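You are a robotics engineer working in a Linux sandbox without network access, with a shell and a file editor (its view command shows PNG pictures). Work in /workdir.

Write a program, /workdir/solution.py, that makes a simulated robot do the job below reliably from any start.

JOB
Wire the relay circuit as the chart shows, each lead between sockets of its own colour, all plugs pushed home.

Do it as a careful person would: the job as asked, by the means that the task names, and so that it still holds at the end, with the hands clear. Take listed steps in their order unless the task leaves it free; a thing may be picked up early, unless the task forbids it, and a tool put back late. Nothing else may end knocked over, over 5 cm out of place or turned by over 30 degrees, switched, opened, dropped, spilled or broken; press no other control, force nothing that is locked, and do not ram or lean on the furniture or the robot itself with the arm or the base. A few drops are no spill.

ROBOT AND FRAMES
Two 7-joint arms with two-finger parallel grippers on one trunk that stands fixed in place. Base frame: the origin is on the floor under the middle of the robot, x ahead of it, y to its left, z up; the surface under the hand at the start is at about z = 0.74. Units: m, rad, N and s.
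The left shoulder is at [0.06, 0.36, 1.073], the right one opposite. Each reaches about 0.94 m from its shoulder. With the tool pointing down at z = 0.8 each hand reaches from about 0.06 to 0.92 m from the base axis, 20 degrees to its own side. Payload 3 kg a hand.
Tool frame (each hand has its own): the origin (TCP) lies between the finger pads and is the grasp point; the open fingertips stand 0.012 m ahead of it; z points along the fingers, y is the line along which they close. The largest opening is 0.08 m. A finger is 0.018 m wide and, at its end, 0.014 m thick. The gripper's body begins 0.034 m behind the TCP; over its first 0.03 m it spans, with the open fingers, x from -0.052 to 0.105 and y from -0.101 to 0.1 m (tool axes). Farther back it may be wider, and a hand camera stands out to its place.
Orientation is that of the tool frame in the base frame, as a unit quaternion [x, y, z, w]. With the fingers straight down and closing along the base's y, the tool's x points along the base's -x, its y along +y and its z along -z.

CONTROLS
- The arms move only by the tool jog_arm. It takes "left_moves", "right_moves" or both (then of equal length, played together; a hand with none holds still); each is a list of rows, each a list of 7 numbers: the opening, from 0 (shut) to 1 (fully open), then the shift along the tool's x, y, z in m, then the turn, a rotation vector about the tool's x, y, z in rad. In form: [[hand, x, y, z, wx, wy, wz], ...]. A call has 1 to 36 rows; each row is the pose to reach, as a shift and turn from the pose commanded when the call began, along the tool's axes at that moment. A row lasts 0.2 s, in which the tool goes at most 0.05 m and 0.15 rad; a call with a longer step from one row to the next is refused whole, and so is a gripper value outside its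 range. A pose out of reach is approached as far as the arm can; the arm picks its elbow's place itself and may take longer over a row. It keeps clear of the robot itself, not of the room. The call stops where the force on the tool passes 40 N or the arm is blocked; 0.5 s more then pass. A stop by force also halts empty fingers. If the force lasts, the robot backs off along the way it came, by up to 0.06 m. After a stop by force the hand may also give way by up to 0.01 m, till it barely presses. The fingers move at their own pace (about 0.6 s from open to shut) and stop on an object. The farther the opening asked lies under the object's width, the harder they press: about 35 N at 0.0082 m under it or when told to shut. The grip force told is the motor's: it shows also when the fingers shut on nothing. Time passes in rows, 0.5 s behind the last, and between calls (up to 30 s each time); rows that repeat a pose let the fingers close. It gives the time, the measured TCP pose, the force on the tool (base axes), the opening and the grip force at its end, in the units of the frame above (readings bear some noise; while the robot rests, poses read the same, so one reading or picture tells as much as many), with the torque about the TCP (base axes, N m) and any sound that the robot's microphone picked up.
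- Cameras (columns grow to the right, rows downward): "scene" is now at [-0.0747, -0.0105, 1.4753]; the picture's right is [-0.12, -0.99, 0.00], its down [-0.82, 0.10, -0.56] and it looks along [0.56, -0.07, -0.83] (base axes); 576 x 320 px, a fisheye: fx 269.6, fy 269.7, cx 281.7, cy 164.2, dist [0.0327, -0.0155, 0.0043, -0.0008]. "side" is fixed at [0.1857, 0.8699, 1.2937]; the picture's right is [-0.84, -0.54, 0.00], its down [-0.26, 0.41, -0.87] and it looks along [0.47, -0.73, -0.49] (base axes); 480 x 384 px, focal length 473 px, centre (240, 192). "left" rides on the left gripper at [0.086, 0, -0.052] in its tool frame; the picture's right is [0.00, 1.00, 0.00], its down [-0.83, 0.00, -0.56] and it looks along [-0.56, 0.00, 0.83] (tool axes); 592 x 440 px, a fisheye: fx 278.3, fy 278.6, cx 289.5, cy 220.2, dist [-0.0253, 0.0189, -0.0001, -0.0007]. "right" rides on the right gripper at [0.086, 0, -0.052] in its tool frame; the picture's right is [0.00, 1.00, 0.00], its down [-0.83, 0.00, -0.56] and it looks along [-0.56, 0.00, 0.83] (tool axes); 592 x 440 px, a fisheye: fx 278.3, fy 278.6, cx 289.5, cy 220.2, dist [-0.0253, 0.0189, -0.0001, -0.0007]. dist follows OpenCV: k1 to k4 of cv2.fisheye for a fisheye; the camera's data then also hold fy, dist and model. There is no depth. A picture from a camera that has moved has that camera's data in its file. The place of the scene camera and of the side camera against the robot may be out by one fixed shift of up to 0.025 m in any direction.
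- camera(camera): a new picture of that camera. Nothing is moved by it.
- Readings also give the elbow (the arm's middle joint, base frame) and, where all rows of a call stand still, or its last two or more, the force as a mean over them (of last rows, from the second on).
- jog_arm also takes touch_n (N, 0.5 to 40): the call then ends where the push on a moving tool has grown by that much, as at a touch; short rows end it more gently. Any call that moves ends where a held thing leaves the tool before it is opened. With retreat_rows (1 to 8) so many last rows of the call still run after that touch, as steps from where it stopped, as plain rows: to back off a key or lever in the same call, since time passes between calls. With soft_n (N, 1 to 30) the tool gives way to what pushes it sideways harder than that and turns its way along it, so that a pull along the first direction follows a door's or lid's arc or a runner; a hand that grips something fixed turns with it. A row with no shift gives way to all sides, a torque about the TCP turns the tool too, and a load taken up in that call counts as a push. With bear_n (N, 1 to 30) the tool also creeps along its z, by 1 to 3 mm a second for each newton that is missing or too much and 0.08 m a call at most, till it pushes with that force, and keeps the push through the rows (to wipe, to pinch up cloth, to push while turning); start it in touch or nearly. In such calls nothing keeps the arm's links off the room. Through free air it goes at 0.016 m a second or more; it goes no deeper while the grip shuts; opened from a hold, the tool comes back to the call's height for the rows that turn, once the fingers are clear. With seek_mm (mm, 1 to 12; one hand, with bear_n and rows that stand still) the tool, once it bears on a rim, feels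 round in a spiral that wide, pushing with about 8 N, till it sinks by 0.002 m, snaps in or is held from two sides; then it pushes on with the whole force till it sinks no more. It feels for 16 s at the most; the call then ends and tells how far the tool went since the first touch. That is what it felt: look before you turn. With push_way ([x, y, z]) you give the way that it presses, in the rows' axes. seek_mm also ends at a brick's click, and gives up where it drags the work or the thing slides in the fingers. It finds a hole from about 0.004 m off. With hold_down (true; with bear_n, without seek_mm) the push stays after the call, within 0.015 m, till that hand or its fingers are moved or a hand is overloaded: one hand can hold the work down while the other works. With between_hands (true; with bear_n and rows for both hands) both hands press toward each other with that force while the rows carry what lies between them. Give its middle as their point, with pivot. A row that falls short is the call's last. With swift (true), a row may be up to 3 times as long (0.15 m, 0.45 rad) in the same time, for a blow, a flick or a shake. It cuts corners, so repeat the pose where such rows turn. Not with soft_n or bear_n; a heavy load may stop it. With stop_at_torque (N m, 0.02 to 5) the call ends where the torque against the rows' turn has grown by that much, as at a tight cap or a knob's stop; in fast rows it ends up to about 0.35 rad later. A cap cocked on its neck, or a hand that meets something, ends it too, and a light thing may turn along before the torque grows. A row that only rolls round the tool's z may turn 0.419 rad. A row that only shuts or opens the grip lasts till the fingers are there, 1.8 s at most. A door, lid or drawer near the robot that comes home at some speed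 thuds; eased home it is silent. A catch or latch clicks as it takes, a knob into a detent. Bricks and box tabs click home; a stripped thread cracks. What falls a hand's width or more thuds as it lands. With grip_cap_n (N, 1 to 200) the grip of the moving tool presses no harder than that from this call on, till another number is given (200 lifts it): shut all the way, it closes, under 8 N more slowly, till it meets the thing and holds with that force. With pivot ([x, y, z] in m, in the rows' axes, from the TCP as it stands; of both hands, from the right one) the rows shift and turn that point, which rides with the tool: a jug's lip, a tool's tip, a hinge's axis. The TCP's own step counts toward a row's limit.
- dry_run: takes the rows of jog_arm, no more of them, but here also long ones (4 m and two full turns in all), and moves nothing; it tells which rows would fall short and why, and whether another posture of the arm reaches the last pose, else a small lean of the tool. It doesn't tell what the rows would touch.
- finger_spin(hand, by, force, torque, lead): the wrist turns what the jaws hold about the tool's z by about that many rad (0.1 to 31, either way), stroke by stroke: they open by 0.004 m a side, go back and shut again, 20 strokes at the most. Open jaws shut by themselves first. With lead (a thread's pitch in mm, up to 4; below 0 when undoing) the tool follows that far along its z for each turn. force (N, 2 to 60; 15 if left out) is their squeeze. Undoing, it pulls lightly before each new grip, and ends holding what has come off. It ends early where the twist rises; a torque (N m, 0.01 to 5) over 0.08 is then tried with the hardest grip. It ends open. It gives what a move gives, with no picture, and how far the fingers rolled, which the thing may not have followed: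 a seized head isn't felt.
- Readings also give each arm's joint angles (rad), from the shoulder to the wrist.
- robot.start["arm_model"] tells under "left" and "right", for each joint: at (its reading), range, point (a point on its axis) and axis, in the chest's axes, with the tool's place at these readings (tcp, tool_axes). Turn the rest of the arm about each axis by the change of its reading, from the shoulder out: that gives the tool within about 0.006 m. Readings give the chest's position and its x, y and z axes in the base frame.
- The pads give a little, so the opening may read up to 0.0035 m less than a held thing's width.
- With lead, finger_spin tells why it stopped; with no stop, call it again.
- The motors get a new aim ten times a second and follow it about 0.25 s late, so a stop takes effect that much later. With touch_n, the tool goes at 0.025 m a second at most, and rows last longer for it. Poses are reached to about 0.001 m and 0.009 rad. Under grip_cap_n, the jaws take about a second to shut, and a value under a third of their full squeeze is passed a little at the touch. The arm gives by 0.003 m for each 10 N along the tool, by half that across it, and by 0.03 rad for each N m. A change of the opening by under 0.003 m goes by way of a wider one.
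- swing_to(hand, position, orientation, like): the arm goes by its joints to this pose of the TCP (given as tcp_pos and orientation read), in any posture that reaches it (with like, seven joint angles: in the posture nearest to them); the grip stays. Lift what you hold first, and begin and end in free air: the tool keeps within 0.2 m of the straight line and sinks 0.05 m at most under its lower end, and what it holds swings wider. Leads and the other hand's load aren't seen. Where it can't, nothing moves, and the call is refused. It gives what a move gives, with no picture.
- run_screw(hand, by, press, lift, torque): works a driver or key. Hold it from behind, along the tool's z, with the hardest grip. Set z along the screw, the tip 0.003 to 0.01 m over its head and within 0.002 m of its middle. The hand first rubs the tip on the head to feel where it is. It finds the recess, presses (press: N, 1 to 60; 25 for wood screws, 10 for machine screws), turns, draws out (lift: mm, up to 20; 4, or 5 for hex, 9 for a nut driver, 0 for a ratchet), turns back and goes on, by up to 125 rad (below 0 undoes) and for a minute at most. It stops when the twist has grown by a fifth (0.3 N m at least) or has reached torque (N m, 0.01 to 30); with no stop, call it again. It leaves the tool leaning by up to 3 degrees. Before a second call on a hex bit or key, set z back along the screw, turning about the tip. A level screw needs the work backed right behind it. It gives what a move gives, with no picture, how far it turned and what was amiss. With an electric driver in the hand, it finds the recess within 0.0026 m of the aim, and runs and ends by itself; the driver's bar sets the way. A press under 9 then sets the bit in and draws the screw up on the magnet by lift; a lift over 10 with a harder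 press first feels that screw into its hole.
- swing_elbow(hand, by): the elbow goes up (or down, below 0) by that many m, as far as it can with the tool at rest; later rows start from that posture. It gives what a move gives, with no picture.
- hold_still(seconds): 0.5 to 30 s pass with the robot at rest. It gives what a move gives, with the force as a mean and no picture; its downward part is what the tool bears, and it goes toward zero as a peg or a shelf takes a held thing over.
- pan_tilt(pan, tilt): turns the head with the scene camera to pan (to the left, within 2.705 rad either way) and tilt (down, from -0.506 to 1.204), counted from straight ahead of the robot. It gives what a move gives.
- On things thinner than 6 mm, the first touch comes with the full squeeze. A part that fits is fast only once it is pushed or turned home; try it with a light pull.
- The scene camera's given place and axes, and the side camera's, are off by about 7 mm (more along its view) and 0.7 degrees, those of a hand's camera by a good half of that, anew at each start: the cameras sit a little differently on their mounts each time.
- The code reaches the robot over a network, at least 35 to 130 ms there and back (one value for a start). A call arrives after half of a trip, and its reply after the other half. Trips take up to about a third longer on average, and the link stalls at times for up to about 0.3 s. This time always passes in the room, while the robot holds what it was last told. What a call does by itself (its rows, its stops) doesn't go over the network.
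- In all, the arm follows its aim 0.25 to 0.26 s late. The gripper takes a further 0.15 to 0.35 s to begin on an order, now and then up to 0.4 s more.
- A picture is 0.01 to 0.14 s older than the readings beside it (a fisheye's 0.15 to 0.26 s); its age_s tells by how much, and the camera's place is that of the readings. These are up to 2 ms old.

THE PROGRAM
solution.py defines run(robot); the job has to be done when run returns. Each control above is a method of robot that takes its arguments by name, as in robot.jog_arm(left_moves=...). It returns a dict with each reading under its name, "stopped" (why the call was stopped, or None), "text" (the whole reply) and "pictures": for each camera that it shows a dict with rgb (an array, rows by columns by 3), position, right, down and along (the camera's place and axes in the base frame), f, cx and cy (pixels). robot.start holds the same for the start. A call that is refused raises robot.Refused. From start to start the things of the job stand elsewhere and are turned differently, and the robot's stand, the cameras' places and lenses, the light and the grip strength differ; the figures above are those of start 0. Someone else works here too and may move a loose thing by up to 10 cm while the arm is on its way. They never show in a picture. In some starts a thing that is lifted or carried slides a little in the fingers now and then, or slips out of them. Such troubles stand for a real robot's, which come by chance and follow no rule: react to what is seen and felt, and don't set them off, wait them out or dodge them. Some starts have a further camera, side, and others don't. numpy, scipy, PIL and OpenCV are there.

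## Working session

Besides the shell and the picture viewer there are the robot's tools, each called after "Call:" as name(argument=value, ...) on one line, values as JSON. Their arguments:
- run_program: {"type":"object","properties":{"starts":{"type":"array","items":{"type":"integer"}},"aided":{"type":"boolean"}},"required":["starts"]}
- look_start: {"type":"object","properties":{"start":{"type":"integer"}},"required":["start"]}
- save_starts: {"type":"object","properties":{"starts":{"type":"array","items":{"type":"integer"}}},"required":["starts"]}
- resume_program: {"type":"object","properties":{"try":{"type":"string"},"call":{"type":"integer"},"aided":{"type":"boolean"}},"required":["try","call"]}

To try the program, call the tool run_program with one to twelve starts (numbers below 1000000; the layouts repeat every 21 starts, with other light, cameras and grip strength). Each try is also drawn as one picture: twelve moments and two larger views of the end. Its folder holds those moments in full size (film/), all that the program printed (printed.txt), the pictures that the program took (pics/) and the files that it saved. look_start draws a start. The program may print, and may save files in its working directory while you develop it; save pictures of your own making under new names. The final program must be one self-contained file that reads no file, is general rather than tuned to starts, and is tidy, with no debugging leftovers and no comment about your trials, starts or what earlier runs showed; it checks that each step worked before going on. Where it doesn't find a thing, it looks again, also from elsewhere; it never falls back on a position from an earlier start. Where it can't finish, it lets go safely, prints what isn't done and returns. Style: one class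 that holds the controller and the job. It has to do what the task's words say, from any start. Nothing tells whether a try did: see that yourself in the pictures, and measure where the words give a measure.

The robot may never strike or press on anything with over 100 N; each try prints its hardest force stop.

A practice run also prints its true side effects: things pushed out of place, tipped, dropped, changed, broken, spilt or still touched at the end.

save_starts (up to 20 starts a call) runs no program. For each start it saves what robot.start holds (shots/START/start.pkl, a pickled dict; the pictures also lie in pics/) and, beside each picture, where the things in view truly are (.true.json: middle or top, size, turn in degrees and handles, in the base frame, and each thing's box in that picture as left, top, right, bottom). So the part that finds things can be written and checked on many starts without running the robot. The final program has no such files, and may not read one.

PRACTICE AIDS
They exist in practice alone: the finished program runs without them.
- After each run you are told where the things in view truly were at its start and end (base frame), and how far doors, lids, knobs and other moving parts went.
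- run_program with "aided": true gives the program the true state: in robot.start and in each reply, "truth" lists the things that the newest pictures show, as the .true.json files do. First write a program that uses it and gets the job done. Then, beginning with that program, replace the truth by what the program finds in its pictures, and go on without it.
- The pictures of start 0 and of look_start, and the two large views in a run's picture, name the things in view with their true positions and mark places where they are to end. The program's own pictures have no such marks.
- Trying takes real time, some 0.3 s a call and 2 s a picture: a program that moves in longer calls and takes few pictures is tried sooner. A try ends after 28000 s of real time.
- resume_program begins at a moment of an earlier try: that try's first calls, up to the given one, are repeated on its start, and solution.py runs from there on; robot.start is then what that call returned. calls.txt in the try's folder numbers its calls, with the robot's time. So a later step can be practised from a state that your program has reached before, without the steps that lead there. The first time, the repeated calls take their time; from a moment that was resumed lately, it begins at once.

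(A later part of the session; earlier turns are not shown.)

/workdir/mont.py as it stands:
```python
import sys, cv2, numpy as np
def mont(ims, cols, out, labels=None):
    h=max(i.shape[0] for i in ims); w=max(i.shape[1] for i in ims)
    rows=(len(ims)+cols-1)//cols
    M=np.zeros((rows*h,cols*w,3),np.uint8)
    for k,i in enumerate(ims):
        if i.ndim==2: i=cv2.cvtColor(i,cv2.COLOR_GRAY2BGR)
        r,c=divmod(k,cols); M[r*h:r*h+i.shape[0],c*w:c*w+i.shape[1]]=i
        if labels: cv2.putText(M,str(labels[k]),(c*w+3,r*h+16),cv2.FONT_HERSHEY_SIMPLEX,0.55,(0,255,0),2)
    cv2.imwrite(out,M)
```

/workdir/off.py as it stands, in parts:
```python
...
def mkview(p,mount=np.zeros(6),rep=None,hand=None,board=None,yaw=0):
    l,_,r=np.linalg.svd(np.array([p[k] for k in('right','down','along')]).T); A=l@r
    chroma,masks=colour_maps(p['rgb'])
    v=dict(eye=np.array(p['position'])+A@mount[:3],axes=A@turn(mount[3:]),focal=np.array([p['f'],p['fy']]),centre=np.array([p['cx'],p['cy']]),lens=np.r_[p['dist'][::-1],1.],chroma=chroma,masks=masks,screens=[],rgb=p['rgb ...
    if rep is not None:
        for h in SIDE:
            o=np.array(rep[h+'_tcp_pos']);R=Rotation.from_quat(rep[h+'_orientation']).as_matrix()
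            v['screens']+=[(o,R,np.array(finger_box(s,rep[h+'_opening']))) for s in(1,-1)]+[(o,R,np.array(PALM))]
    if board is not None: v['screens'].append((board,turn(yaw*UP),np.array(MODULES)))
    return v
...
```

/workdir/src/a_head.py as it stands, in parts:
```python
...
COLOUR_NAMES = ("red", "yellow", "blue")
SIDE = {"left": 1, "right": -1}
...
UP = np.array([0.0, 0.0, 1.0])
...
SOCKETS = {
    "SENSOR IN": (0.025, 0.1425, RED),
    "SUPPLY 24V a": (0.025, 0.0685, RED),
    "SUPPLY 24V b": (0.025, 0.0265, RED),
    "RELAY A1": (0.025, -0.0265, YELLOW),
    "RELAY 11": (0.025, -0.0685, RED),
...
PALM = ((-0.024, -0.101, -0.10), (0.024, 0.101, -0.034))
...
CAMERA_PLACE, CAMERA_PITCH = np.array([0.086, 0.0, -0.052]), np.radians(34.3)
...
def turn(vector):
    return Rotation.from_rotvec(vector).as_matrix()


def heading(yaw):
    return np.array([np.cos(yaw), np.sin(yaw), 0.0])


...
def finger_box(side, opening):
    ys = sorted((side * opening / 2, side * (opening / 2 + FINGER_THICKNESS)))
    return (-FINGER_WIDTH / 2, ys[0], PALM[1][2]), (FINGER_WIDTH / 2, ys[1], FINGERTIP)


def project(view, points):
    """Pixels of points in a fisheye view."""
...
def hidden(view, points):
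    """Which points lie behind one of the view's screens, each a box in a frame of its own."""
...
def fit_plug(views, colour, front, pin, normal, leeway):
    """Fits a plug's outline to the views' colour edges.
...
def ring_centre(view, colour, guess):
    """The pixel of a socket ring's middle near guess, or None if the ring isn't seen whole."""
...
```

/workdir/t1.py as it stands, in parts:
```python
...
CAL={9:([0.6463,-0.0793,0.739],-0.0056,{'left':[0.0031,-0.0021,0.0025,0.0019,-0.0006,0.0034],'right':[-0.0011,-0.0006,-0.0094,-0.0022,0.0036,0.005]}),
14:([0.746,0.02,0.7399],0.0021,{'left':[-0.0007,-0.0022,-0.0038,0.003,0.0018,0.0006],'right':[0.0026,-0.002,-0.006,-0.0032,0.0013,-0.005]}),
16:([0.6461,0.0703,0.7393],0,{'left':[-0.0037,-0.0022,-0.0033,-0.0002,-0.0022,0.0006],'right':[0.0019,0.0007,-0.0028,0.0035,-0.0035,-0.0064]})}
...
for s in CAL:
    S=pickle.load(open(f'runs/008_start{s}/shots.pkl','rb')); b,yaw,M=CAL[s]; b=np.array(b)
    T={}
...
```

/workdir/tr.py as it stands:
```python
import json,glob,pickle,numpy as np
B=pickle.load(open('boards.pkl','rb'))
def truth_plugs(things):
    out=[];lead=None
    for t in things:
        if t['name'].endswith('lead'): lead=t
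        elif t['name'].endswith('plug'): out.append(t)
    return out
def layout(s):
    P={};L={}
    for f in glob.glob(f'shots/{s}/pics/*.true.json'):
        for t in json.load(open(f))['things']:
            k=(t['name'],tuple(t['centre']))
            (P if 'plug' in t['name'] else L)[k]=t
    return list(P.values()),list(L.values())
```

View /workdir/v/a.png

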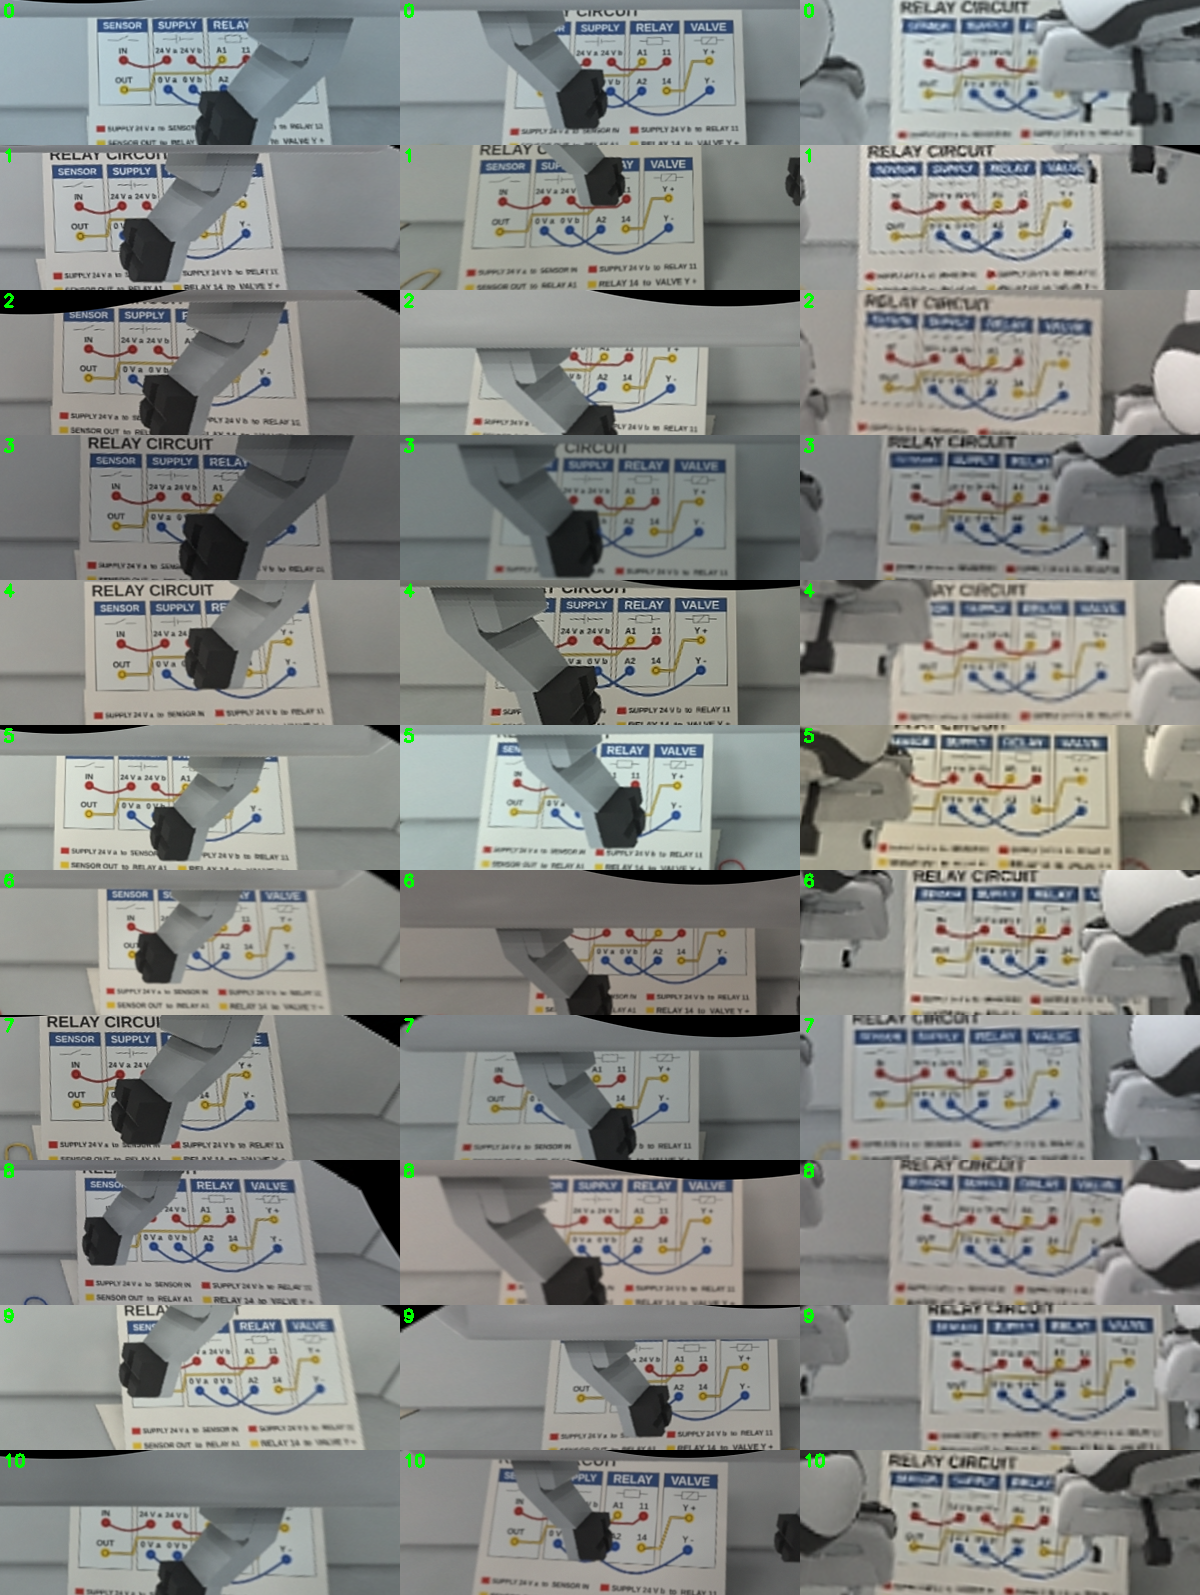

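```bash
cd /workdir && python3 - <<'E'
import pickle
S=pickle.load(open('runs/008_start9/shots.pkl','rb'))
print(S[3]['rep'],S[3]['state'])
E
python3 - <<'E'
s=open('/workdir/off.py').read()
s=s.replace("""    if rep is not None:
        for h in SIDE:
""","""    if rep is not None and 'left_tcp_pos' not in rep:
        R=A@np.linalg.inv(np.array([[0,1,0],[-np.cos(CAMERA_PITCH),0,-np.sin(CAMERA_PITCH)],[-np.sin(CAMERA_PITCH),0,np.cos(CAMERA_PITCH)]]).T); o=p['position']-R@CAMERA_PLACE
        v['screens']+=[(o,R,np.array(finger_box(s,0.08))) for s in(1,-1)]+[(o,R,np.array(PALM))]
    elif rep is not None:
        for h in SIDE:
""")
open('/workdir/off.py','w').write(s)
E
cd /workdir; python3 t1.py
```

```text
{'stopped': None, 'taken': ''} {'board': array([ 0.64609173, -0.08388366,  0.74      ]), 'yaw': np.float64(-0.002692815400291406), 'mount': {'left': array([0., 0., 0., 0., 0., 0.]), 'right': array([0., 0., 0., 0., 0., 0.])}, 'plugged': set(), 'opening': {'left': 0.08, 'right': 0.08}}
9 0 2.3s r1.00 d0.47(1,1,2°|2.2,2.0,-1°,n35) r1.00 d0.48(0,1,-1°|2.0,1.1,-0°,n36) r0.99 d0.64(-2,-2,2°|-1.4,-2.2,2°,n33) r0.98 d0.66(-1,-1,2°|-0.9,-2.0,1°,n34) y1.00 d0.38(-0,0,-1°|-0.0,0.4,-0°,n36) y1.00 d0.39(-1,0,-0°|0.0,0.5,0°,n36) y0.63 d0.83(-6,-6,98°|-8.6,-1.6,94°,n19) y0.63 d0.80(16,6,165°|14.4,3.5,163°,n18) y0.54 d0.83(11,10,-141°|10.4,6.4,-144°,n18) b1.00 d0.44(-1,0,-0°|-1.0,-0.1,0°,n36) b1.00 d0.42(1,-0,-0°|-0.1,-0.0,-0°,n36) b0.59 d0.45(67,-17,150°|68.6,-13.8,154°,n14) b0.57 d0.47(67,-24,137°|69.3,-23.0,141°,n18)
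9 1 1.9s r1.00 d0.42(1,0,-2°|0.6,0.5,-0°,n36) r1.00 d0.43(0,0,-1°|0.4,0.6,-0°,n36) r0.89 d0.92(3,-3,7°|5.0,-1.0,9°,n34) r0.82 d0.91(3,-1,3°|4.9,1.9,4°,n33) y1.00 d0.48(-1,-1,1°|1.0,0.7,-1°,n36) y1.00 d0.49(-0,-1,0°|1.7,0.1,-0°,n36) y0.91 d0.72(0,-1,-0°|2.7,1.2,2°,n32) y0.81 d0.75(1,-1,1°|2.9,0.3,4°,n30) b1.00 d0.43(-120,-38,-48°|-118.8,-38.8,-47°,n36) b1.00 d0.64(3,1,1°|2.9,2.1,-0°,n36) b0.99 d0.61(4,2,-3°|2.4,3.0,-3°,n35) b1.00 d0.42(-137,-72,-48°|-135.5,-73.0,-47°,n36)
9 2 1.7s r1.00 d0.45(2,1,1°|-1.0,0.5,1°,n36) r1.00 d0.42(0,0,3°|-1.3,0.2,1°,n35) y0.66 d0.55(-8,1,-95°|-6.0,-5.9,-97°,n18) y0.59 d0.58(10,12,-142°|12.4,11.3,-150°,n15) y0.51 d0.55(19,6,157°|21.1,5.1,158°,n15) b1.00 d0.25(-2,3,-0°|-0.2,2.6,0°,n34) b0.89 d0.24(3,2,2°|-0.3,2.7,0°,n28) b0.57 d0.25(65,-28,125°|62.7,-32.4,113°,n13)
9 4 2.0s r1.00 d0.35(-1,1,1°|-1.2,0.2,1°,n34) r1.00 d0.32(-2,1,1°|-1.6,0.4,1°,n36) r1.00 d0.49(2,3,-2°|3.2,3.5,4°,n35) r1.00 d0.51(1,2,-0°|2.7,3.5,4°,n35) y1.00 d0.33(1,2,1°|0.9,3.2,-0°,n35) y1.00 d0.49(1,2,3°|-1.4,-0.2,1°,n30) y1.00 d0.36(2,2,1°|1.0,3.2,-1°,n35) y1.00 d0.46(-2,1,3°|-1.5,-0.5,3°,n28) b1.00 d0.27(-0,2,1°|-0.5,2.6,0°,n35) b1.00 d0.26(-2,3,-1°|-0.9,2.6,0°,n36) b0.43 d0.53(-56,-66,-31°|-54.8,-70.0,-24°,n12)
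9 7 1.6s r0.95 d0.25(1,-0,-4°|-1.8,-0.2,0°,n34) r0.79 d0.68(14,9,175°|11.6,9.1,-179°,n29) r0.65 d0.72(21,18,-132°|19.9,13.4,-136°,n11) r0.52 d0.26(96,-32,1°|96.5,-35.4,11°,n8) y0.74 d0.52(5,5,-4°|2.1,4.6,-4°,n27) y0.71 d0.31(15,6,-4°|17.2,6.6,-1°,n15) y0.72 d0.55(1,-4,6°|1.5,1.3,-2°,n27) y0.56 d0.53(-3,14,-34°|0.0,7.6,-18°,n26) b1.00 d0.43(0,1,-0°|0.3,1.6,1°,n36) b1.00 d0.40(-1,1,-0°|-0.5,2.1,1°,n36) b0.72 d0.61(67,-91,146°|69.3,-90.8,142°,n24) b0.69 d0.59(76,-109,86°|75.9,-108.5,82°,n27) b0.57 d0.58(7,-108,-8°|5.6,-104.7,-11°,n17) b0.56 d0.57(74,-131,55°|73.4,-129.3,50°,n22)
9 9 1.5s r1.00 d0.31(-2,1,3°|-1.9,0.2,1°,n36) r1.00 d0.29(-2,0,1°|-2.0,0.3,1°,n36) r1.00 d0.59(4,4,-2°|4.8,5.0,5°,n36) r0.99 d0.57(3,4,-2°|4.4,4.0,7°,n36) y1.00 d0.44(-1,0,1°|-1.6,-1.4,3°,n36) y1.00 d0.41(-3,0,0°|-2.1,-0.5,1°,n36) y1.00 d0.40(3,2,1°|1.7,3.7,-1°,n35) y1.00 d0.43(4,2,1°|1.4,3.9,-2°,n35) b1.00 d0.32(0,2,1°|-0.5,2.6,0°,n36) b1.00 d0.30(-1,3,-1°|-0.9,2.7,1°,n36) b1.00 d0.47(-137,-72,-47°|-137.4,-72.5,-49°,n35) b1.00 d0.44(-122,-38,-45°|-121.3,-38.8,-49°,n36)
14 0 2.7s r1.00 d0.47(-1,1,1°|0.1,2.2,0°,n36) r1.00 d0.47(-1,1,1°|0.9,2.6,-0°,n36) r1.00 d0.63(3,-2,-0°|3.0,-2.3,-2°,n36) r0.99 d0.61(3,-1,-0°|2.9,-1.6,-2°,n36) r0.58 d0.62(43,-6,-37°|44.1,-10.0,-33°,n20) y1.00 d0.44(1,-0,1°|0.9,-0.2,0°,n36) y1.00 d0.43(-0,0,1°|0.9,-0.1,0°,n36) y0.87 d0.80(4,-0,5°|3.8,-2.0,2°,n26) y0.83 d0.83(1,-1,6°|3.0,-1.8,1°,n27) y0.61 d0.54(88,-11,-151°|90.1,-10.5,-151°,n26) y0.53 d0.81(2,-11,28°|2.6,-7.3,21°,n26) b1.00 d0.47(1,-0,-0°|1.2,0.1,-1°,n36) b0.96 d0.80(-128,-13,-12°|-128.1,-13.7,-15°,n36) b1.00 d0.48(-2,2,-1°|0.2,0.6,-1°,n36) b0.68 d0.54(88,-29,-149°|88.0,-27.4,-144°,n15) b0.43 d0.62(179,-100,91°|180.6,-98.0,89°,n16) b0.53 d0.53(81,-43,19°|80.9,-44.6,20°,n16)
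14 1 1.8s r1.00 d0.47(-0,1,-2°|0.5,1.0,-0°,n36) r1.00 d0.45(-0,-0,-1°|0.1,0.3,-0°,n36) r0.90 d0.90(-3,-1,5°|-1.3,1.9,8°,n34) r0.86 d0.88(-4,1,2°|-1.6,3.2,1°,n32) y1.00 d0.48(-1,-1,-1°|1.0,-0.6,1°,n36) y1.00 d0.48(2,-1,-1°|1.9,-0.4,-1°,n36) y0.89 d0.69(-2,1,-2°|-0.6,3.1,-3°,n29) y0.85 d0.72(-4,-1,8°|-1.0,1.5,2°,n26) b1.00 d0.41(-144,-48,-16°|-143.3,-47.6,-16°,n36) b1.00 d0.41(-129,-12,-16°|-130.2,-11.9,-15°,n36) b0.79 d0.75(-0,6,-7°|0.1,5.5,-6°,n26) b0.76 d0.77(-3,3,0°|-1.5,3.6,1°,n26) b0.56 d0.77(-9,0,-60°|-5.4,-0.2,-61°,n17)
14 2 0.8s r1.00 d0.39(0,-1,-0°|-0.7,-1.4,-1°,n35) r1.00 d0.42(-0,-2,1°|-0.9,-1.9,-1°,n35) b0.75 d0.60(-126,-17,-5°|-130.2,-16.7,-9°,n23) b0.59 d0.62(-148,-42,-54°|-149.7,-42.9,-48°,n11) b0.56 d0.62(-125,-49,-156°|-125.5,-50.0,-160°,n16)
14 4 1.7s r1.00 d0.45(-3,1,2°|-2.0,3.2,5°,n36) r1.00 d0.31(-4,-2,0°|-1.6,-2.4,-0°,n35) r1.00 d0.29(2,-2,-0°|-1.3,-1.7,-1°,n35) r0.98 d0.48(-3,3,-1°|-1.8,2.3,10°,n34) r0.58 d0.58(168,104,-152°|166.2,105.0,-148°,n16) y1.00 d0.31(-2,1,-1°|-2.1,1.5,0°,n34) y1.00 d0.46(2,-3,2°|1.2,-3.9,1°,n34) y1.00 d0.43(0,-3,3°|0.1,-3.7,1°,n36) y1.00 d0.33(-1,-0,3°|-2.5,1.6,1°,n34) b1.00 d0.33(-1,1,-1°|-1.7,3.3,-1°,n35) b1.00 d0.35(-3,3,0°|-1.7,2.7,-2°,n35)
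14 7 0.6s r1.00 d0.27(-1,-1,-2°|-1.0,-1.3,-0°,n35) r1.00 d0.27(-1,-1,0°|-0.8,-0.6,-0°,n36) r0.90 d0.68(-6,2,-98°|-4.4,-0.5,-95°,n29) y0.99 d0.48(-1,2,-5°|-0.9,1.8,0°,n28) y0.95 d0.51(-2,-0,-1°|-0.9,0.2,1°,n28) b0.56 d0.50(-5,3,-11°|-1.4,4.0,-5°,n18)
14 9 1.2s r0.86 d0.28(-0,-2,0°|-0.0,-1.8,-1°,n35) r0.86 d0.26(2,-1,-1°|0.6,-1.2,-1°,n32) r0.61 d0.53(-4,3,1°|-1.8,3.9,0°,n21) y1.00 d0.40(1,-2,2°|0.5,-2.9,1°,n36) y1.00 d0.37(2,-2,0°|0.4,-2.8,0°,n35) y1.00 d0.39(1,1,-1°|-2.0,2.0,0°,n35) y1.00 d0.36(-2,1,-1°|-1.8,1.7,1°,n34) b1.00 d0.39(-2,2,-1°|-1.3,3.5,0°,n35) b1.00 d0.42(-2,2,0°|-1.6,3.0,-3°,n35) b0.96 d0.41(-125,-16,-13°|-124.4,-16.0,-17°,n23)
16 0 1.5s r1.00 d0.44(-1,1,-0°|0.2,0.6,0°,n36) r0.91 d0.69(-1,-1,3°|-0.5,-2.0,4°,n26) r0.88 d0.72(-1,-2,2°|0.0,-1.6,3°,n27) r0.70 d0.46(17,-6,1°|17.6,-5.2,-1°,n25) r0.69 d0.45(-7,4,-4°|-1.7,1.9,-1°,n33) y1.00 d0.40(-0,1,-1°|0.3,1.1,1°,n36) y1.00 d0.40(1,2,0°|0.2,1.7,-0°,n36) y0.81 d0.74(-1,0,3°|-0.1,-1.2,1°,n25) y0.66 d0.78(20,-5,162°|18.4,-1.2,166°,n14) y0.67 d0.49(74,-34,-135°|76.0,-32.1,-132°,n19) b1.00 d0.41(-1,0,1°|-0.3,0.5,-1°,n36) b1.00 d0.40(-1,0,-0°|-0.5,0.4,0°,n36) b0.78 d0.86(157,-67,-4°|157.2,-66.4,-9°,n28) b0.46 d0.89(143,-102,-2°|142.8,-103.2,-4°,n11)
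16 1 1.5s r1.00 d0.41(-1,-1,-1°|0.5,-0.2,-0°,n36) r1.00 d0.42(2,0,1°|0.1,0.7,-0°,n36) r0.56 d0.83(18,-6,116°|17.9,-4.6,131°,n15) r0.51 d0.86(21,-11,158°|21.1,-9.5,155°,n13) y1.00 d0.39(1,-1,0°|0.2,-0.3,0°,n36) y1.00 d0.39(-1,-1,0°|-0.6,-0.0,1°,n35) y0.91 d0.79(-2,-2,1°|-0.2,1.6,2°,n35) y0.83 d0.76(-2,-0,3°|0.1,2.1,3°,n30) b1.00 d0.46(144,-103,-4°|144.9,-102.7,-5°,n36) b1.00 d0.46(156,-66,-6°|156.7,-66.6,-5°,n36) b0.97 d0.68(-1,2,-2°|0.1,2.7,-2°,n27) b0.96 d0.71(-2,1,-1°|-1.2,2.2,-1°,n29) b0.46 d0.56(220,-227,156°|221.8,-227.7,157°,n16)
16 2 0.7s r0.87 d0.47(-3,-0,7°|-0.9,-0.2,4°,n22) r0.58 d0.50(-5,-2,35°|-0.8,1.8,22°,n14) r0.56 d0.34(124,-38,-11°|127.6,-35.0,-18°,n11) r0.55 d0.38(196,-53,-149°|196.1,-50.0,-141°,n17) y0.65 d0.54(20,-4,159°|19.7,-7.4,160°,n17) y0.70 d0.57(-3,4,1°|-0.4,1.8,2°,n26)
16 4 1.4s r1.00 d0.44(-1,3,-4°|-0.5,3.3,-1°,n35) r1.00 d0.36(1,-0,2°|-1.3,-1.2,0°,n34) r1.00 d0.39(2,-0,-1°|-0.6,-2.1,0°,n36) r0.94 d0.47(3,-1,3°|1.5,2.2,2°,n30) y1.00 d0.42(-1,-2,4°|-1.3,-2.0,2°,n36) y1.00 d0.41(-0,1,1°|-0.2,3.6,-0°,n35) y1.00 d0.38(1,2,-1°|0.2,2.9,1°,n35) y0.53 d0.46(20,-9,7°|18.9,-9.4,11°,n18) b1.00 d0.34(-1,1,1°|-1.4,2.0,0°,n36) b1.00 d0.31(-2,2,-1°|-1.0,2.0,0°,n36) b1.00 d0.52(158,-67,-3°|157.3,-68.1,-7°,n33) b0.63 d0.56(165,-113,150°|165.2,-114.7,142°,n14)
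16 7 0.5s y0.74 d0.55(-2,0,62°|-0.8,3.8,62°,n26) y0.67 d0.59(-1,-1,9°|1.2,2.4,3°,n21) b0.97 d0.47(1,1,-3°|0.1,2.9,-0°,n27) b0.77 d0.51(-6,2,-3°|-1.3,1.6,1°,n27)
16 9 1.7s r1.00 d0.33(1,-1,-1°|-1.2,-1.5,0°,n35) r1.00 d0.31(-2,-0,-1°|-1.9,-0.7,0°,n35) r0.79 d0.54(5,-2,2°|3.4,0.5,3°,n22) r0.66 d0.50(20,-7,-173°|22.6,-2.3,-165°,n12) r0.66 d0.51(1,8,-16°|0.6,5.1,-6°,n24) y1.00 d0.39(1,-1,3°|-1.1,-1.4,2°,n34) y1.00 d0.36(-1,-1,1°|-1.8,-1.2,2°,n36) y1.00 d0.44(1,1,-1°|0.5,2.5,2°,n35) y0.97 d0.47(-1,-1,3°|-0.3,1.9,4°,n30) y0.60 d0.53(71,-37,78°|70.9,-33.8,68°,n20) b1.00 d0.37(1,1,-0°|-0.5,2.2,-0°,n35) b1.00 d0.40(1,1,1°|-1.1,2.2,-1°,n35) b1.00 d0.49(145,-104,-4°|144.4,-104.1,-8°,n36) b1.00 d0.46(156,-67,-4°|156.6,-67.6,-10°,n36)
```

```bash
cd /workdir && cat > t2.py <<'E'
exec(open('t1.py').read().split('ims=[]')[0])
obs=[];pobs=[]
names=list(SOCKETS); model=np.array([(x,y,0.06) for x,y,_ in SOCKETS.values()])
for k,s in enumerate(CAL):
    S=pickle.load(open(f'runs/008_start{s}/shots.pkl','rb')); b,yaw,M=CAL[s]; b=np.array(b)
    T={}
    for sh in S:
        for t in sh['truth']:
            if 'plug' in t['name']: T[tuple(t['centre'])]=t
    for i,sh in enumerate(S):
        v=mkview(sh,np.array(M[sh['cam']]),sh['rep'],sh['cam'],b,yaw); v0=mkview(sh)
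        h=int(sh['cam']=='right')
        for j,n in enumerate(names):
            px=ring_centre(v,SOCKETS[n][2],b+turn(yaw*UP)@model[j])
            if px is not None: obs.append((k,h,i,v0,j,px))
        for t in T.values():
            if t['centre'][2]>0.747: continue
            c=np.array(t['centre']); c[2]=0.7465; pin=heading(np.radians(t['yaw']+90))
            if np.linalg.norm(c-v['eye'])>0.55 or hidden(v,c[None])[0]: continue
            col=COLOUR_NAMES.index(t['name'].split()[0])
            f,p,n=fit_plug([v],col,c+0.012*pin,pin,UP,np.array([0.004,0.004,0.0005,0.2,0.02]))
            if n[0]>=34: pobs.append((k,h,i,v0,c,project(v,f-0.012*p)))
for o in obs+pobs:
    for kk in('chroma','masks','rgb'): o[3].pop(kk,None)
pickle.dump((obs,pobs),open('ba.pkl','wb')); print(len(obs),len(pobs))
E
python3 t2.py; cat > t3.py <<'E'
exec(open('t1.py').read().split('ims=[]')[0])
obs,pobs=pickle.load(open('ba.pkl','rb'))
model=np.array([(x,y,0.06) for x,y,_ in SOCKETS.values()])
def mv(v,m,fs): return dict(v,eye=v['eye']+v['axes']@m[:3],axes=v['axes']@turn(m[3:]),focal=v['focal']*(1+fs))
def res(x,useplug,usef):
    B=x[:9].reshape(3,3); M=x[9:45].reshape(3,2,6); D=x[45:69].reshape(12,2); dz=x[69]; F=x[70:76].reshape(3,2)*usef
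    r=[];cache={}
    def V(k,h,i,v):
        if (k,i) not in cache: cache[k,i]=mv(v,M[k,h],F[k,h])
        return cache[k,i]
    R=[turn(B[k,2]*UP) for k in range(3)]
    for k,h,i,v,j,px in obs:
        r.append(project(V(k,h,i,v),np.r_[B[k,:2],0.74+dz]+R[k]@(model[j]+np.r_[D[j],0]))-px)
    if useplug:
        for k,h,i,v,c,px in pobs: r.append(0.5*(project(V(k,h,i,v),c)-px))
    return np.concatenate(r+[D.ravel()*50,(M/np.repeat([0.01,0.016],3)).ravel()*0.5,x[70:76]*10])
x0=np.zeros(76)
for k,s in enumerate(CAL): x0[3*k:3*k+3]=[*CAL[s][0][:2],CAL[s][1]]
for up,uf in((0,0),(1,0),(1,1)):
    o=least_squares(res,x0,args=(up,uf),loss='soft_l1',f_scale=0.5,x_scale=0.001,max_nfev=15); x=o.x
    print(up,uf,'cost',o.cost,'med',np.median(abs(o.fun[:2*len(obs)])),'dz',x[69],'F',x[70:]); print(x[:9].reshape(3,3)); print(x[9:45].reshape(6,6)*1000); print(((model[:,:2]+x[45:69].reshape(12,2))*1000).T)
E
python3 t3.py
```

```text
255 169
0 0 cost 4.673724826340721 med 0.0888201072460788 dz 7.921240621357382e-05 F [0. 0. 0. 0. 0. 0.]
[[ 0.6463 -0.0794 -0.002 ]
 [ 0.746   0.02    0.0019]
 [ 0.6461  0.0702  0.0002]]
[[ 1.8827 -2.1743  4.3674 -1.1379  2.2032  1.2703]
 [-1.341   0.2133 -6.9846 -2.3731  5.5549  1.7833]
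 [-1.294  -2.8417 -0.9636 -0.5775  2.5873  1.5525]
 [ 2.9992 -2.5336 -3.0702 -5.9873  1.3559 -4.9839]
 [-4.3431 -2.525  -1.0725 -3.6616 -1.3989  0.5576]
 [ 1.916   1.0328 -0.3257  2.4362 -2.3415 -6.8944]]
[[  24.9056   24.9505   24.9489   24.9396   24.9196   24.9099  -24.9356  -24.9271  -24.9302  -24.924   -24.921   -24.9363]
 [ 140.6994   67.7607   25.878   -25.9908  -67.8374 -140.4919  140.6301   67.7566   25.871   -25.9738  -67.821  -140.4631]]
1 0 cost 12.749385632913928 med 0.10522641590766568 dz -0.0005224693549414247 F [0. 0. 0. 0. 0. 0.]
[[ 0.6462 -0.0795  0.0001]
 [ 0.746   0.02    0.0005]
 [ 0.6461  0.0702  0.001 ]]
[[ 1.9928 -2.5866  3.8273 -0.6077  1.9087 -0.997 ]
 [-1.2842 -0.1108 -7.7269 -1.987   4.4156 -0.1861]
 [-0.7046 -2.9714 -1.434   0.4914  0.6699  2.3776]
 [ 3.2739 -2.7731 -3.8758 -5.0222 -0.3354 -3.7613]
 [-4.1026 -2.9386 -1.5099 -3.4486 -2.0711 -0.3441]
 [ 2.0678  0.766  -1.0296  2.9651 -3.6204 -7.7891]]
[[  24.9812   25.0387   25.0432   25.0399   25.0259   25.0597  -25.0269  -25.0172  -25.02    -25.0272  -25.0296  -25.0676]
 [ 141.2566   68.0318   25.9971  -26.0876  -68.1228 -141.1404  141.181    68.0503   26.0144  -26.0448  -68.077  -141.0528]]
1 1 cost 12.676949303502994 med 0.10985626704452045 dz -0.0005133668832343206 F [-0.0005 -0.0024  0.0004 -0.0004  0.0003 -0.0011]
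[[ 0.6462 -0.0795 -0.0017]
 [ 0.746   0.02   -0.001 ]
 [ 0.6461  0.0702 -0.0006]]
[[ 2.0113 -2.5596  3.975  -0.4817  1.8187 -0.9448]
 [-1.1217 -0.0971 -7.0162 -1.9002  3.8613 -0.1933]
 [-0.7079 -2.9321 -1.5273  0.6234  0.6401  2.3533]
 [ 3.2361 -2.6242 -3.7392 -4.4341 -0.217  -3.7389]
 [-4.0811 -2.8197 -1.5732 -2.9863 -2.1508 -0.3533]
 [ 2.0466  0.7167 -0.7191  2.7533 -3.5391 -7.7998]]
[[  24.7416   24.9134   24.9842   25.0667   25.122    25.2755  -25.2569  -25.1331  -25.066   -24.9863  -24.9181  -24.8382]
 [ 141.266    68.0414   26.0105  -26.0652  -68.0928 -141.0989  141.1057   67.9721   25.9421  -26.1059  -68.1288 -141.09  ]]
```

```bash
cd /workdir && sed -i 's/0\.1425,/0.141,/; s/0\.0685,/0.068,/; s/0\.0265,/0.026,/' src/a_head.py && sed -n 24,40p src/a_head.py && cat > t4.py <<'E'
exec(open('t1.py').read().split('ims=[]')[0])
obs,pobs=pickle.load(open('ba.pkl','rb'))
model=np.array([(x,y,0.06) for x,y,_ in SOCKETS.values()])
def mv(v,m): return dict(v,eye=v['eye']+v['axes']@m[:3],axes=v['axes']@turn(m[3:]))
for k,s in enumerate(CAL):
  for sub in(range(12),[2,4,5,7,9,10],[0,1,2,5,7,10],[0,1,2,4,7,9],[0,1,2,6,7,11],[0,1,2,4,5,7,9,10],[0,1,4,5,9,10]):
    O=[o for o in obs if o[0]==k and o[2] in sub]
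    lee=np.r_[0.05,0.05,0.001,0.1,np.tile(np.repeat([0.005,0.008],3),2)]; first=np.r_[CAL[s][0][:2],0.74,np.zeros(13)]
    def res(x):
        f=first+x*lee; M=f[4:].reshape(2,6); R=turn(f[3]*UP); c={}
        for o in O:
            if o[2] not in c: c[o[2]]=mv(o[3],M[o[1]])
        return np.concatenate([project(c[o[2]],f[:3]+R@model[o[4]])-o[5] for o in O]+[0.3*x])
    o=least_squares(res,np.zeros(16),loss='soft_l1',f_scale=0.5); f=first+o.x*lee
    print(s,list(sub)[:8],len(O),'%.2f'%np.median(abs(o.fun[:-16])),np.round(f[:4]*1000,1),np.round(f[4:]*1000,1))
E
python3 t4.py
```

```text
SIDE = {"left": 1, "right": -1}
OTHER = {"left": "right", "right": "left"}
UP = np.array([0.0, 0.0, 1.0])

# The board's frame has its origin on the bench under the middle of the sockets, x toward the
# chart and y toward the sensor module.
SOCKETS = {
    "SENSOR IN": (0.025, 0.141, RED),
    "SUPPLY 24V a": (0.025, 0.068, RED),
    "SUPPLY 24V b": (0.025, 0.026, RED),
    "RELAY A1": (0.025, -0.026, YELLOW),
    "RELAY 11": (0.025, -0.068, RED),
    "VALVE Y+": (0.025, -0.141, YELLOW),
    "SENSOR OUT": (-0.025, 0.141, YELLOW),
    "SUPPLY 0V a": (-0.025, 0.068, BLUE),
    "SUPPLY 0V b": (-0.025, 0.026, BLUE),
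    "RELAY A2": (-0.025, -0.026, BLUE),
9 [0, 1, 2, 3, 4, 5, 6, 7] 85 0.12 [646.3 -79.4 739.4  -1.8] [ 2.1 -2.6  4.2 -1.1  1.8  0.9 -1.2 -0.4 -7.3 -3.1  4.7  1.4]
9 [2, 4, 5, 7, 9, 10] 64 0.07 [646.3 -79.3 738.8  -6.2] [ 3.  -2.3  4.7  1.5 -1.7  4.5 -0.6 -0.8 -6.8 -2.8  2.9  4.9]
9 [0, 1, 2, 5, 7, 10] 42 0.11 [646.3 -79.4 739.   -2.7] [ 2.2 -2.6  4.5 -0.4  1.4  1.6 -1.4 -0.4 -6.9 -1.9  6.2  2.3]
9 [0, 1, 2, 4, 7, 9] 45 0.05 [646.4 -79.3 740.3  -0.3] [ 2.1 -1.9  3.5 -0.1  1.8 -0.2 -1.9  0.4 -7.9 -2.4  6.9  0.2]
9 [0, 1, 2, 6, 7, 11] 40 0.05 [646.6 -79.3 741.1   0.2] [ 2.2 -1.5  3.3 -1.1  2.2 -0.2 -2.1  0.8 -8.6 -3.   6.9 -0.6]
9 [0, 1, 2, 4, 5, 7, 9, 10] 66 0.09 [646.3 -79.4 738.9  -2. ] [ 2.3 -2.7  4.6 -0.2  1.1  1.1 -1.4 -0.4 -6.8 -1.9  5.8  1.8]
9 [0, 1, 4, 5, 9, 10] 47 0.10 [646.1 -79.3 738.7  -0.4] [ 2.3 -3.3  4.5 -1.5  2.1 -0.4 -1.2 -1.  -6.7 -3.3  5.5  0.8]
14 [0, 1, 2, 3, 4, 5, 6, 7] 83 0.08 [746.1  20.  740.4   2. ] [-1.1 -2.3 -1.9  0.8  2.2  1.1  3.1 -2.1 -4.1 -5.1  0.7 -5.1]
14 [2, 4, 5, 7, 9, 10] 61 0.09 [746.1  20.  740.5   2.7] [-1.4 -1.9 -2.   2.5  3.5  0.7  2.7 -2.2 -4.1 -6.1  2.1 -5.4]
14 [0, 1, 2, 5, 7, 10] 37 0.05 [746.1  20.  739.3   4.1] [-1.4 -3.  -1.1  1.5  3.2 -0.5  2.3 -3.1 -3.2 -6.   4.  -6.6]
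14 [0, 1, 2, 4, 7, 9] 41 0.06 [746.2  20.  742.2   1.5] [-0.7 -1.2 -3.1  0.5  1.4  1.8  3.  -0.7 -5.6 -4.2  1.1 -4.4]
14 [0, 1, 2, 6, 7, 11] 39 0.04 [746.4  20.3 741.1   1.7] [-0.5 -3.2 -2.2 -3.9  1.6  2.5  3.  -0.8 -4.9 -2.6  1.1 -4.4]
14 [0, 1, 2, 4, 5, 7, 9, 10] 61 0.09 [746.1  20.  740.5   2.7] [-1.4 -1.9 -2.   2.5  3.5  0.7  2.7 -2.2 -4.1 -6.1  2.1 -5.4]
14 [0, 1, 4, 5, 9, 10] 44 0.05 [745.7  19.7 740.1   4.2] [-1.4 -2.4 -1.9  2.6  3.1 -0.1  2.2 -2.8 -3.9 -6.8  2.9 -6.6]
16 [0, 1, 2, 3, 4, 5, 6, 7] 87 0.08 [646.1  70.2 739.9   0.2] [-4.2 -2.4 -1.6 -2.9 -1.5  0.4  2.1  0.9 -1.   2.5 -3.4 -7. ]
16 [2, 4, 5, 7, 9, 10] 63 0.10 [646.2  70.2 740.1  -0. ] [-4.3 -2.3 -1.8 -2.6 -1.2  0.6  2.1  0.9 -1.1  1.8 -3.3 -6.7]
16 [0, 1, 2, 5, 7, 10] 41 0.06 [646.2  70.3 739.1   0.5] [-4.2 -3.3 -1.1 -3.8 -1.7 -0.5  1.8 -0.  -0.3  1.2 -2.  -6.9]
16 [0, 1, 2, 4, 7, 9] 44 0.06 [646.3  70.3 742.1  -0.3] [-4.  -1.4 -3.4 -4.2 -2.   1.2  2.   2.8 -2.8  4.3 -2.6 -6.4]
16 [0, 1, 2, 6, 7, 11] 42 0.04 [646.5  70.4 740.7   0.2] [-3.9 -2.9 -2.1 -6.2 -1.4  1.1  1.6  1.6 -1.5  2.6 -1.7 -7. ]
16 [0, 1, 2, 4, 5, 7, 9, 10] 65 0.10 [646.2  70.2 740.1   0.4] [-4.2 -2.4 -1.8 -3.1 -1.4  0.2  2.   0.9 -1.1  1.6 -2.8 -6.9]
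16 [0, 1, 4, 5, 9, 10] 47 0.04 [645.9  69.9 739.9   1.6] [-4.3 -2.5 -1.8 -2.2 -2.  -0.2  1.5  0.5 -0.9  0.4 -2.6 -7.9]
```

```bash
cd /workdir && cat > top.py <<'E'
from tr import *
import cv2
from mont import mont
ims=[]
col={'red':(40,40,255),'yellow':(0,220,220),'blue':(255,120,40)}
mx=[]
for s in range(21):
    P,L=layout(s); b=B[s][1]
    im=np.full((230,330,3),40,np.uint8)
    f=lambda p:(int(165-(p[1]-b[1])*260),int(95-(p[0]-b[0])*260))
    cv2.rectangle(im,f(b+[0.097,0.19]),f(b+[-0.056,-0.19]),(200,200,200),1)
    cv2.rectangle(im,f(b+[-0.08,0.25]),f(b+[-0.40,-0.25]),(90,90,90),1)
    for l in L:
        cv2.polylines(im,[np.array([f(c) for c in l['corners']])],False,col[l['name'].split()[0]],2 if l['top_z']>0.77 else 1)
    for p in P:
        cv2.circle(im,f(p['centre']),3,col[p['name'].split()[0]],-1); mx.append((round(p['centre'][0]-b[0],3),round(p['centre'][1]-b[1],3),s,p['foot_top_z'][0]))
    ims.append(im)
mont(ims,5,'v/a.png',list(range(21)))
print(sorted(mx)[-14:]); print(set(m[3] for m in mx))
st=pickle.load(open('shots/0/start.pkl','rb'))
for h in('left','right'): print([j['range'] for j in st['arm_model'][h]['joints']] if 'joints' in st['arm_model'][h] else st['arm_model'][h])
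print([ (s,pickle.load(open(f'shots/{s}/start.pkl','rb'))['chest position'][2]) for s in range(0,24,3)])
E
python3 top.py
```

```text
[(np.float64(0.046), np.float64(-0.349), 9, 0.74), (np.float64(0.047), np.float64(0.402), 1, 0.74), (np.float64(0.048), np.float64(0.364), 1, 0.74), (np.float64(0.051), np.float64(0.279), 5, 0.74), (np.float64(0.053), np.float64(-0.228), 5, 0.74), (np.float64(0.054), np.float64(0.425), 17, 0.74), (np.float64(0.055), np.float64(0.443), 6, 0.74), (np.float64(0.058), np.float64(0.319), 8, 0.74), (np.float64(0.061), np.float64(-0.265), 5, 0.74), (np.float64(0.064), np.float64(0.389), 10, 0.74), (np.float64(0.071), np.float64(-0.287), 11, 0.739), (np.float64(0.079), np.float64(0.294), 7, 0.74), (np.float64(0.081), np.float64(-0.324), 11, 0.74), (np.float64(0.084), np.float64(0.256), 7, 0.74)]
{0.74, 0.739, 0.737, 0.738}
{'at': [0.0925, -0.38746, 0.13491, 2.50786, 0.05969, 1.01875, 0.18658], 'range': [[-2.86234, 2.86234], [-1.72788, 1.72788], [-2.86234, 2.86234], [0.10472, 3.03687], [-2.86234, 2.86234], [-0.57596, 3.12414], [-3.64774, 2.07694]], 'point': [[0.06, 0.36, 0.0], [0.06, 0.36, 0.0], [-0.0589, 0.371, 0.2926], [0.0155, 0.353, 0.3235], [0.3783, 0.2796, 0.1922], [0.3783, 0.2796, 0.1922], [0.4648, 0.2633, 0.0852]], 'axis': [[0.0, 0.0, -1.0], [0.0924, 0.9957, 0.0], [0.3762, -0.0349, -0.9259], [0.2156, 0.9752, 0.0508], [-0.8368, 0.1576, 0.5244], [0.1851, 0.9827, 0.0], [0.0, 0.0, 1.0]], 'slides': [False, False, False, False, False, False, False], 'tcp': [0.4648, 0.2633, -0.0148], 'tool_axes': [[-1.0, -0.0004, 0.0], [-0.0004, 1.0, 0.0], [0.0, 0.0, -1.0]]}
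{'at': [0.39619, 0.07575, 0.08221, 2.00957, -0.00716, 1.05627, 0.48136], 'range': [[-2.86234, 2.86234], [-1.72788, 1.72788], [-2.86234, 2.86234], [0.10472, 3.03687], [-2.86234, 2.86234], [-0.57596, 3.12414], [-3.64774, 2.07694]], 'point': [[0.06, -0.36, 0.0], [0.06, -0.36, 0.0], [0.0821, -0.3508, 0.3151], [0.1551, -0.3129, 0.3089], [0.4876, -0.1397, 0.1918], [0.4876, -0.1397, 0.1918], [0.5656, -0.0989, 0.0848]], 'axis': [[0.0, 0.0, 1.0], [-0.3859, 0.9225, 0.0], [0.0698, 0.0292, 0.9971], [-0.4602, 0.8878, 0.0062], [0.7715, 0.4034, -0.492], [-0.4633, 0.8862, 0.0], [0.0001, 0.0, -1.0]], 'slides': [False, False, False, False, False, False, False], 'tcp': [0.5656, -0.0989, -0.0152], 'tool_axes': [[-1.0, -0.0003, -0.0001], [-0.0003, 1.0, 0.0], [0.0001, 0.0, -1.0]]}
[(0, 1.073), (3, 1.073), (6, 1.0729), (9, 1.0728), (12, 1.0731), (15, 1.073), (18, 1.0731), (21, 1.0729)]
```

View /workdir/v/a.png

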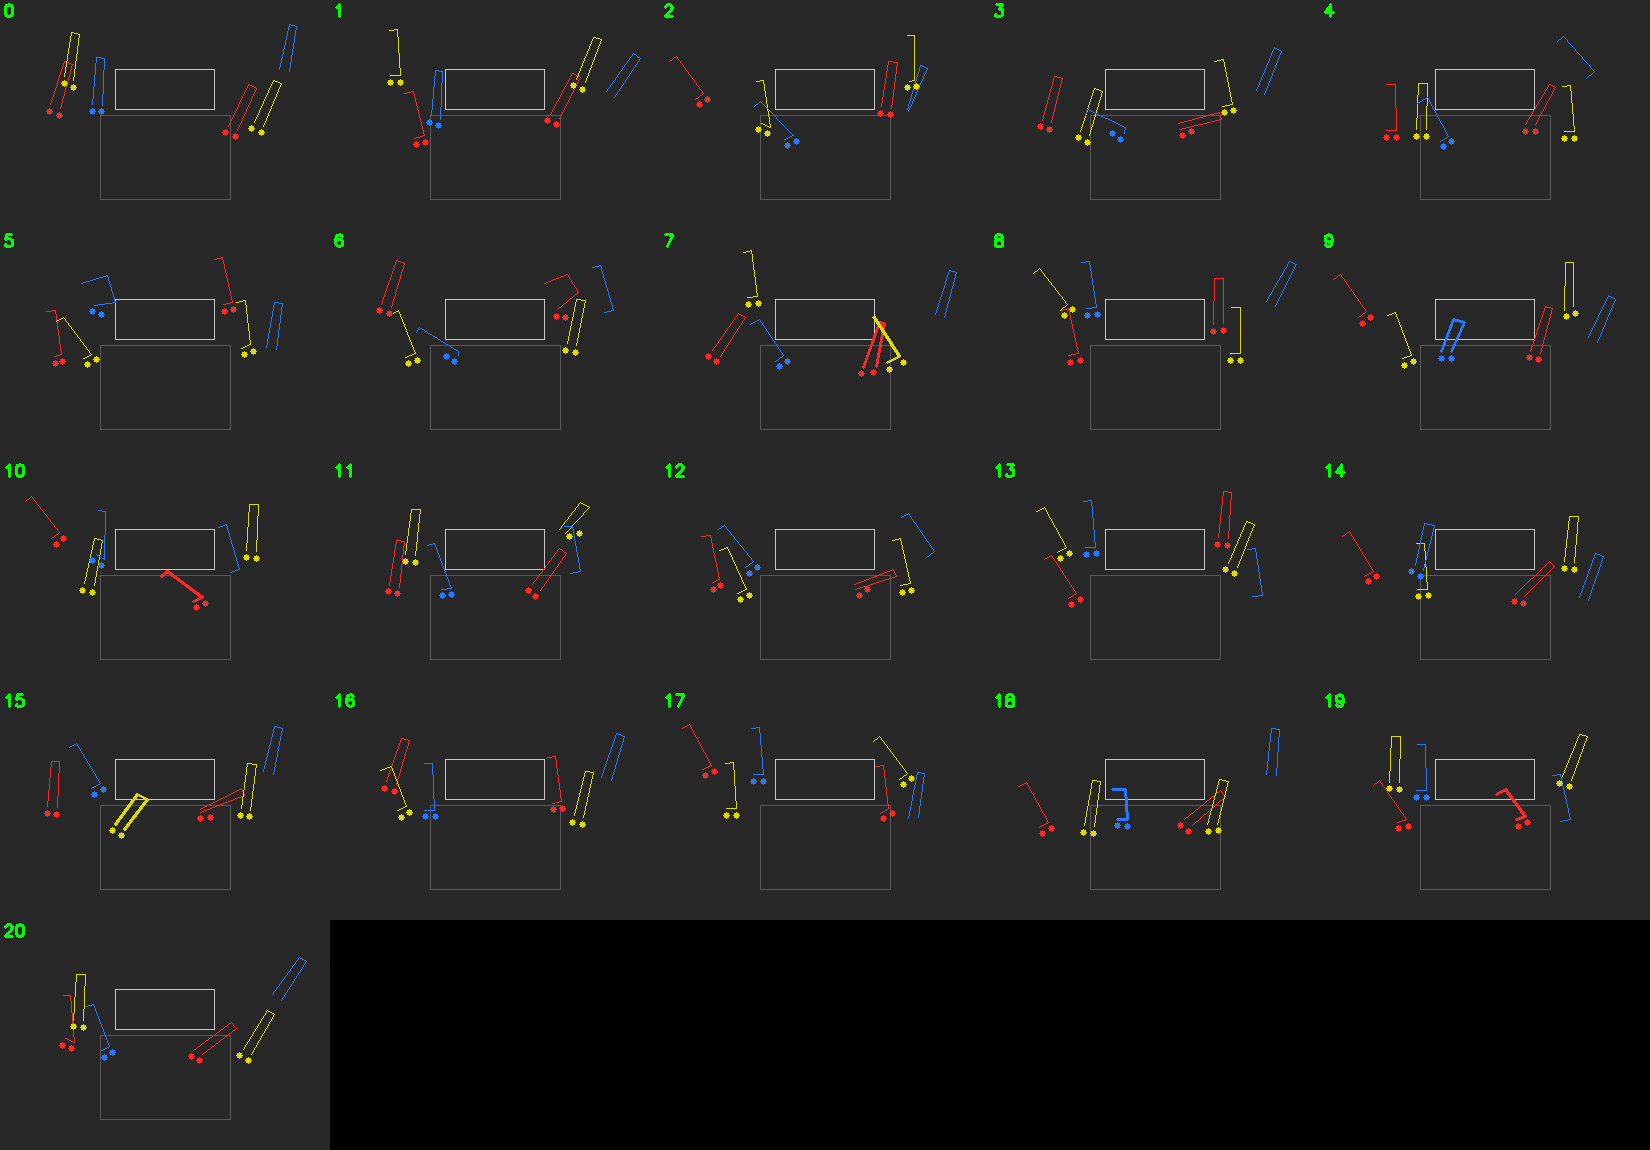

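```bash
cd /workdir && python3 - <<'E'
from tr import *
for s in range(21):
    P,L=layout(s); b=B[s][1]; out=[]
    C=np.array([p['centre'] for p in P])
    for i,p in enumerate(P):
        d=np.linalg.norm(C-C[i],axis=1); d[i]=9; j=d.argmin()
        if d[j]<0.034 and i<j: out.append((p['name'][0],P[j]['name'][0],round(d[j]*1000),p['yaw'],P[j]['yaw']))
        if abs(p['tilt']-90)>4 or p['centre'][2]>0.749: out.append(('tilt',p['name'][0],p['tilt'],p['centre'][2]))
    for l in L:
        if l['name'][0]=='b' and l['centre'][1]<b[1]:
            c=np.array(l['corners']); out.append(('bR',np.round(c[0,:2]-b,2).tolist(),np.round(c[-1,:2]-b,2).tolist(),round(np.linalg.norm(c[0]-c[-1])*1000)))
    print(s,out)
E
```

```text
0 [('bR', [0.09, -0.48], [0.1, -0.44], 38)]
1 [('bR', [-0.01, -0.46], [0.01, -0.43], 38)]
2 [('y', 'y', 32, -101.0, -72.0), ('tilt', 'y', 99, 0.749), ('bR', [-0.07, -0.32], [-0.06, -0.32], 9)]
3 [('bR', [0.0, -0.42], [0.02, -0.39], 37)]
4 [('bR', [0.06, -0.39], [0.2, -0.28], 179)]
5 [('r', 'r', 26, 101.0, 97.0), ('bR', [-0.1, -0.43], [-0.09, -0.39], 38)]
6 [('bR', [0.05, -0.42], [0.22, -0.38], 179)]
7 [('bR', [0.03, -0.46], [0.04, -0.43], 38)]
8 [('bR', [0.07, -0.46], [0.09, -0.43], 38)]
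9 [('bR', [-0.07, -0.43], [-0.05, -0.4], 39)]
10 [('bR', [-0.07, -0.25], [0.11, -0.21], 179)]
11 [('bR', [-0.07, -0.29], [0.11, -0.27], 179)]
12 [('r', 'r', 32, 100.0, 98.0), ('bR', [-0.01, -0.39], [0.14, -0.3], 178)]
13 [('bR', [-0.16, -0.38], [0.02, -0.36], 179)]
14 [('bR', [-0.18, -0.4], [-0.16, -0.36], 37)]
15 [('bR', [0.04, -0.42], [0.05, -0.38], 38)]
16 [('bR', [0.02, -0.45], [0.03, -0.41], 38)]
17 [('bR', [-0.12, -0.36], [-0.13, -0.32], 37)]
18 [('bR', [0.04, -0.47], [0.04, -0.43], 37)]
19 [('bR', [-0.14, -0.29], [0.04, -0.26], 179)]
20 [('bR', [0.06, -0.45], [0.08, -0.42], 38)]
```

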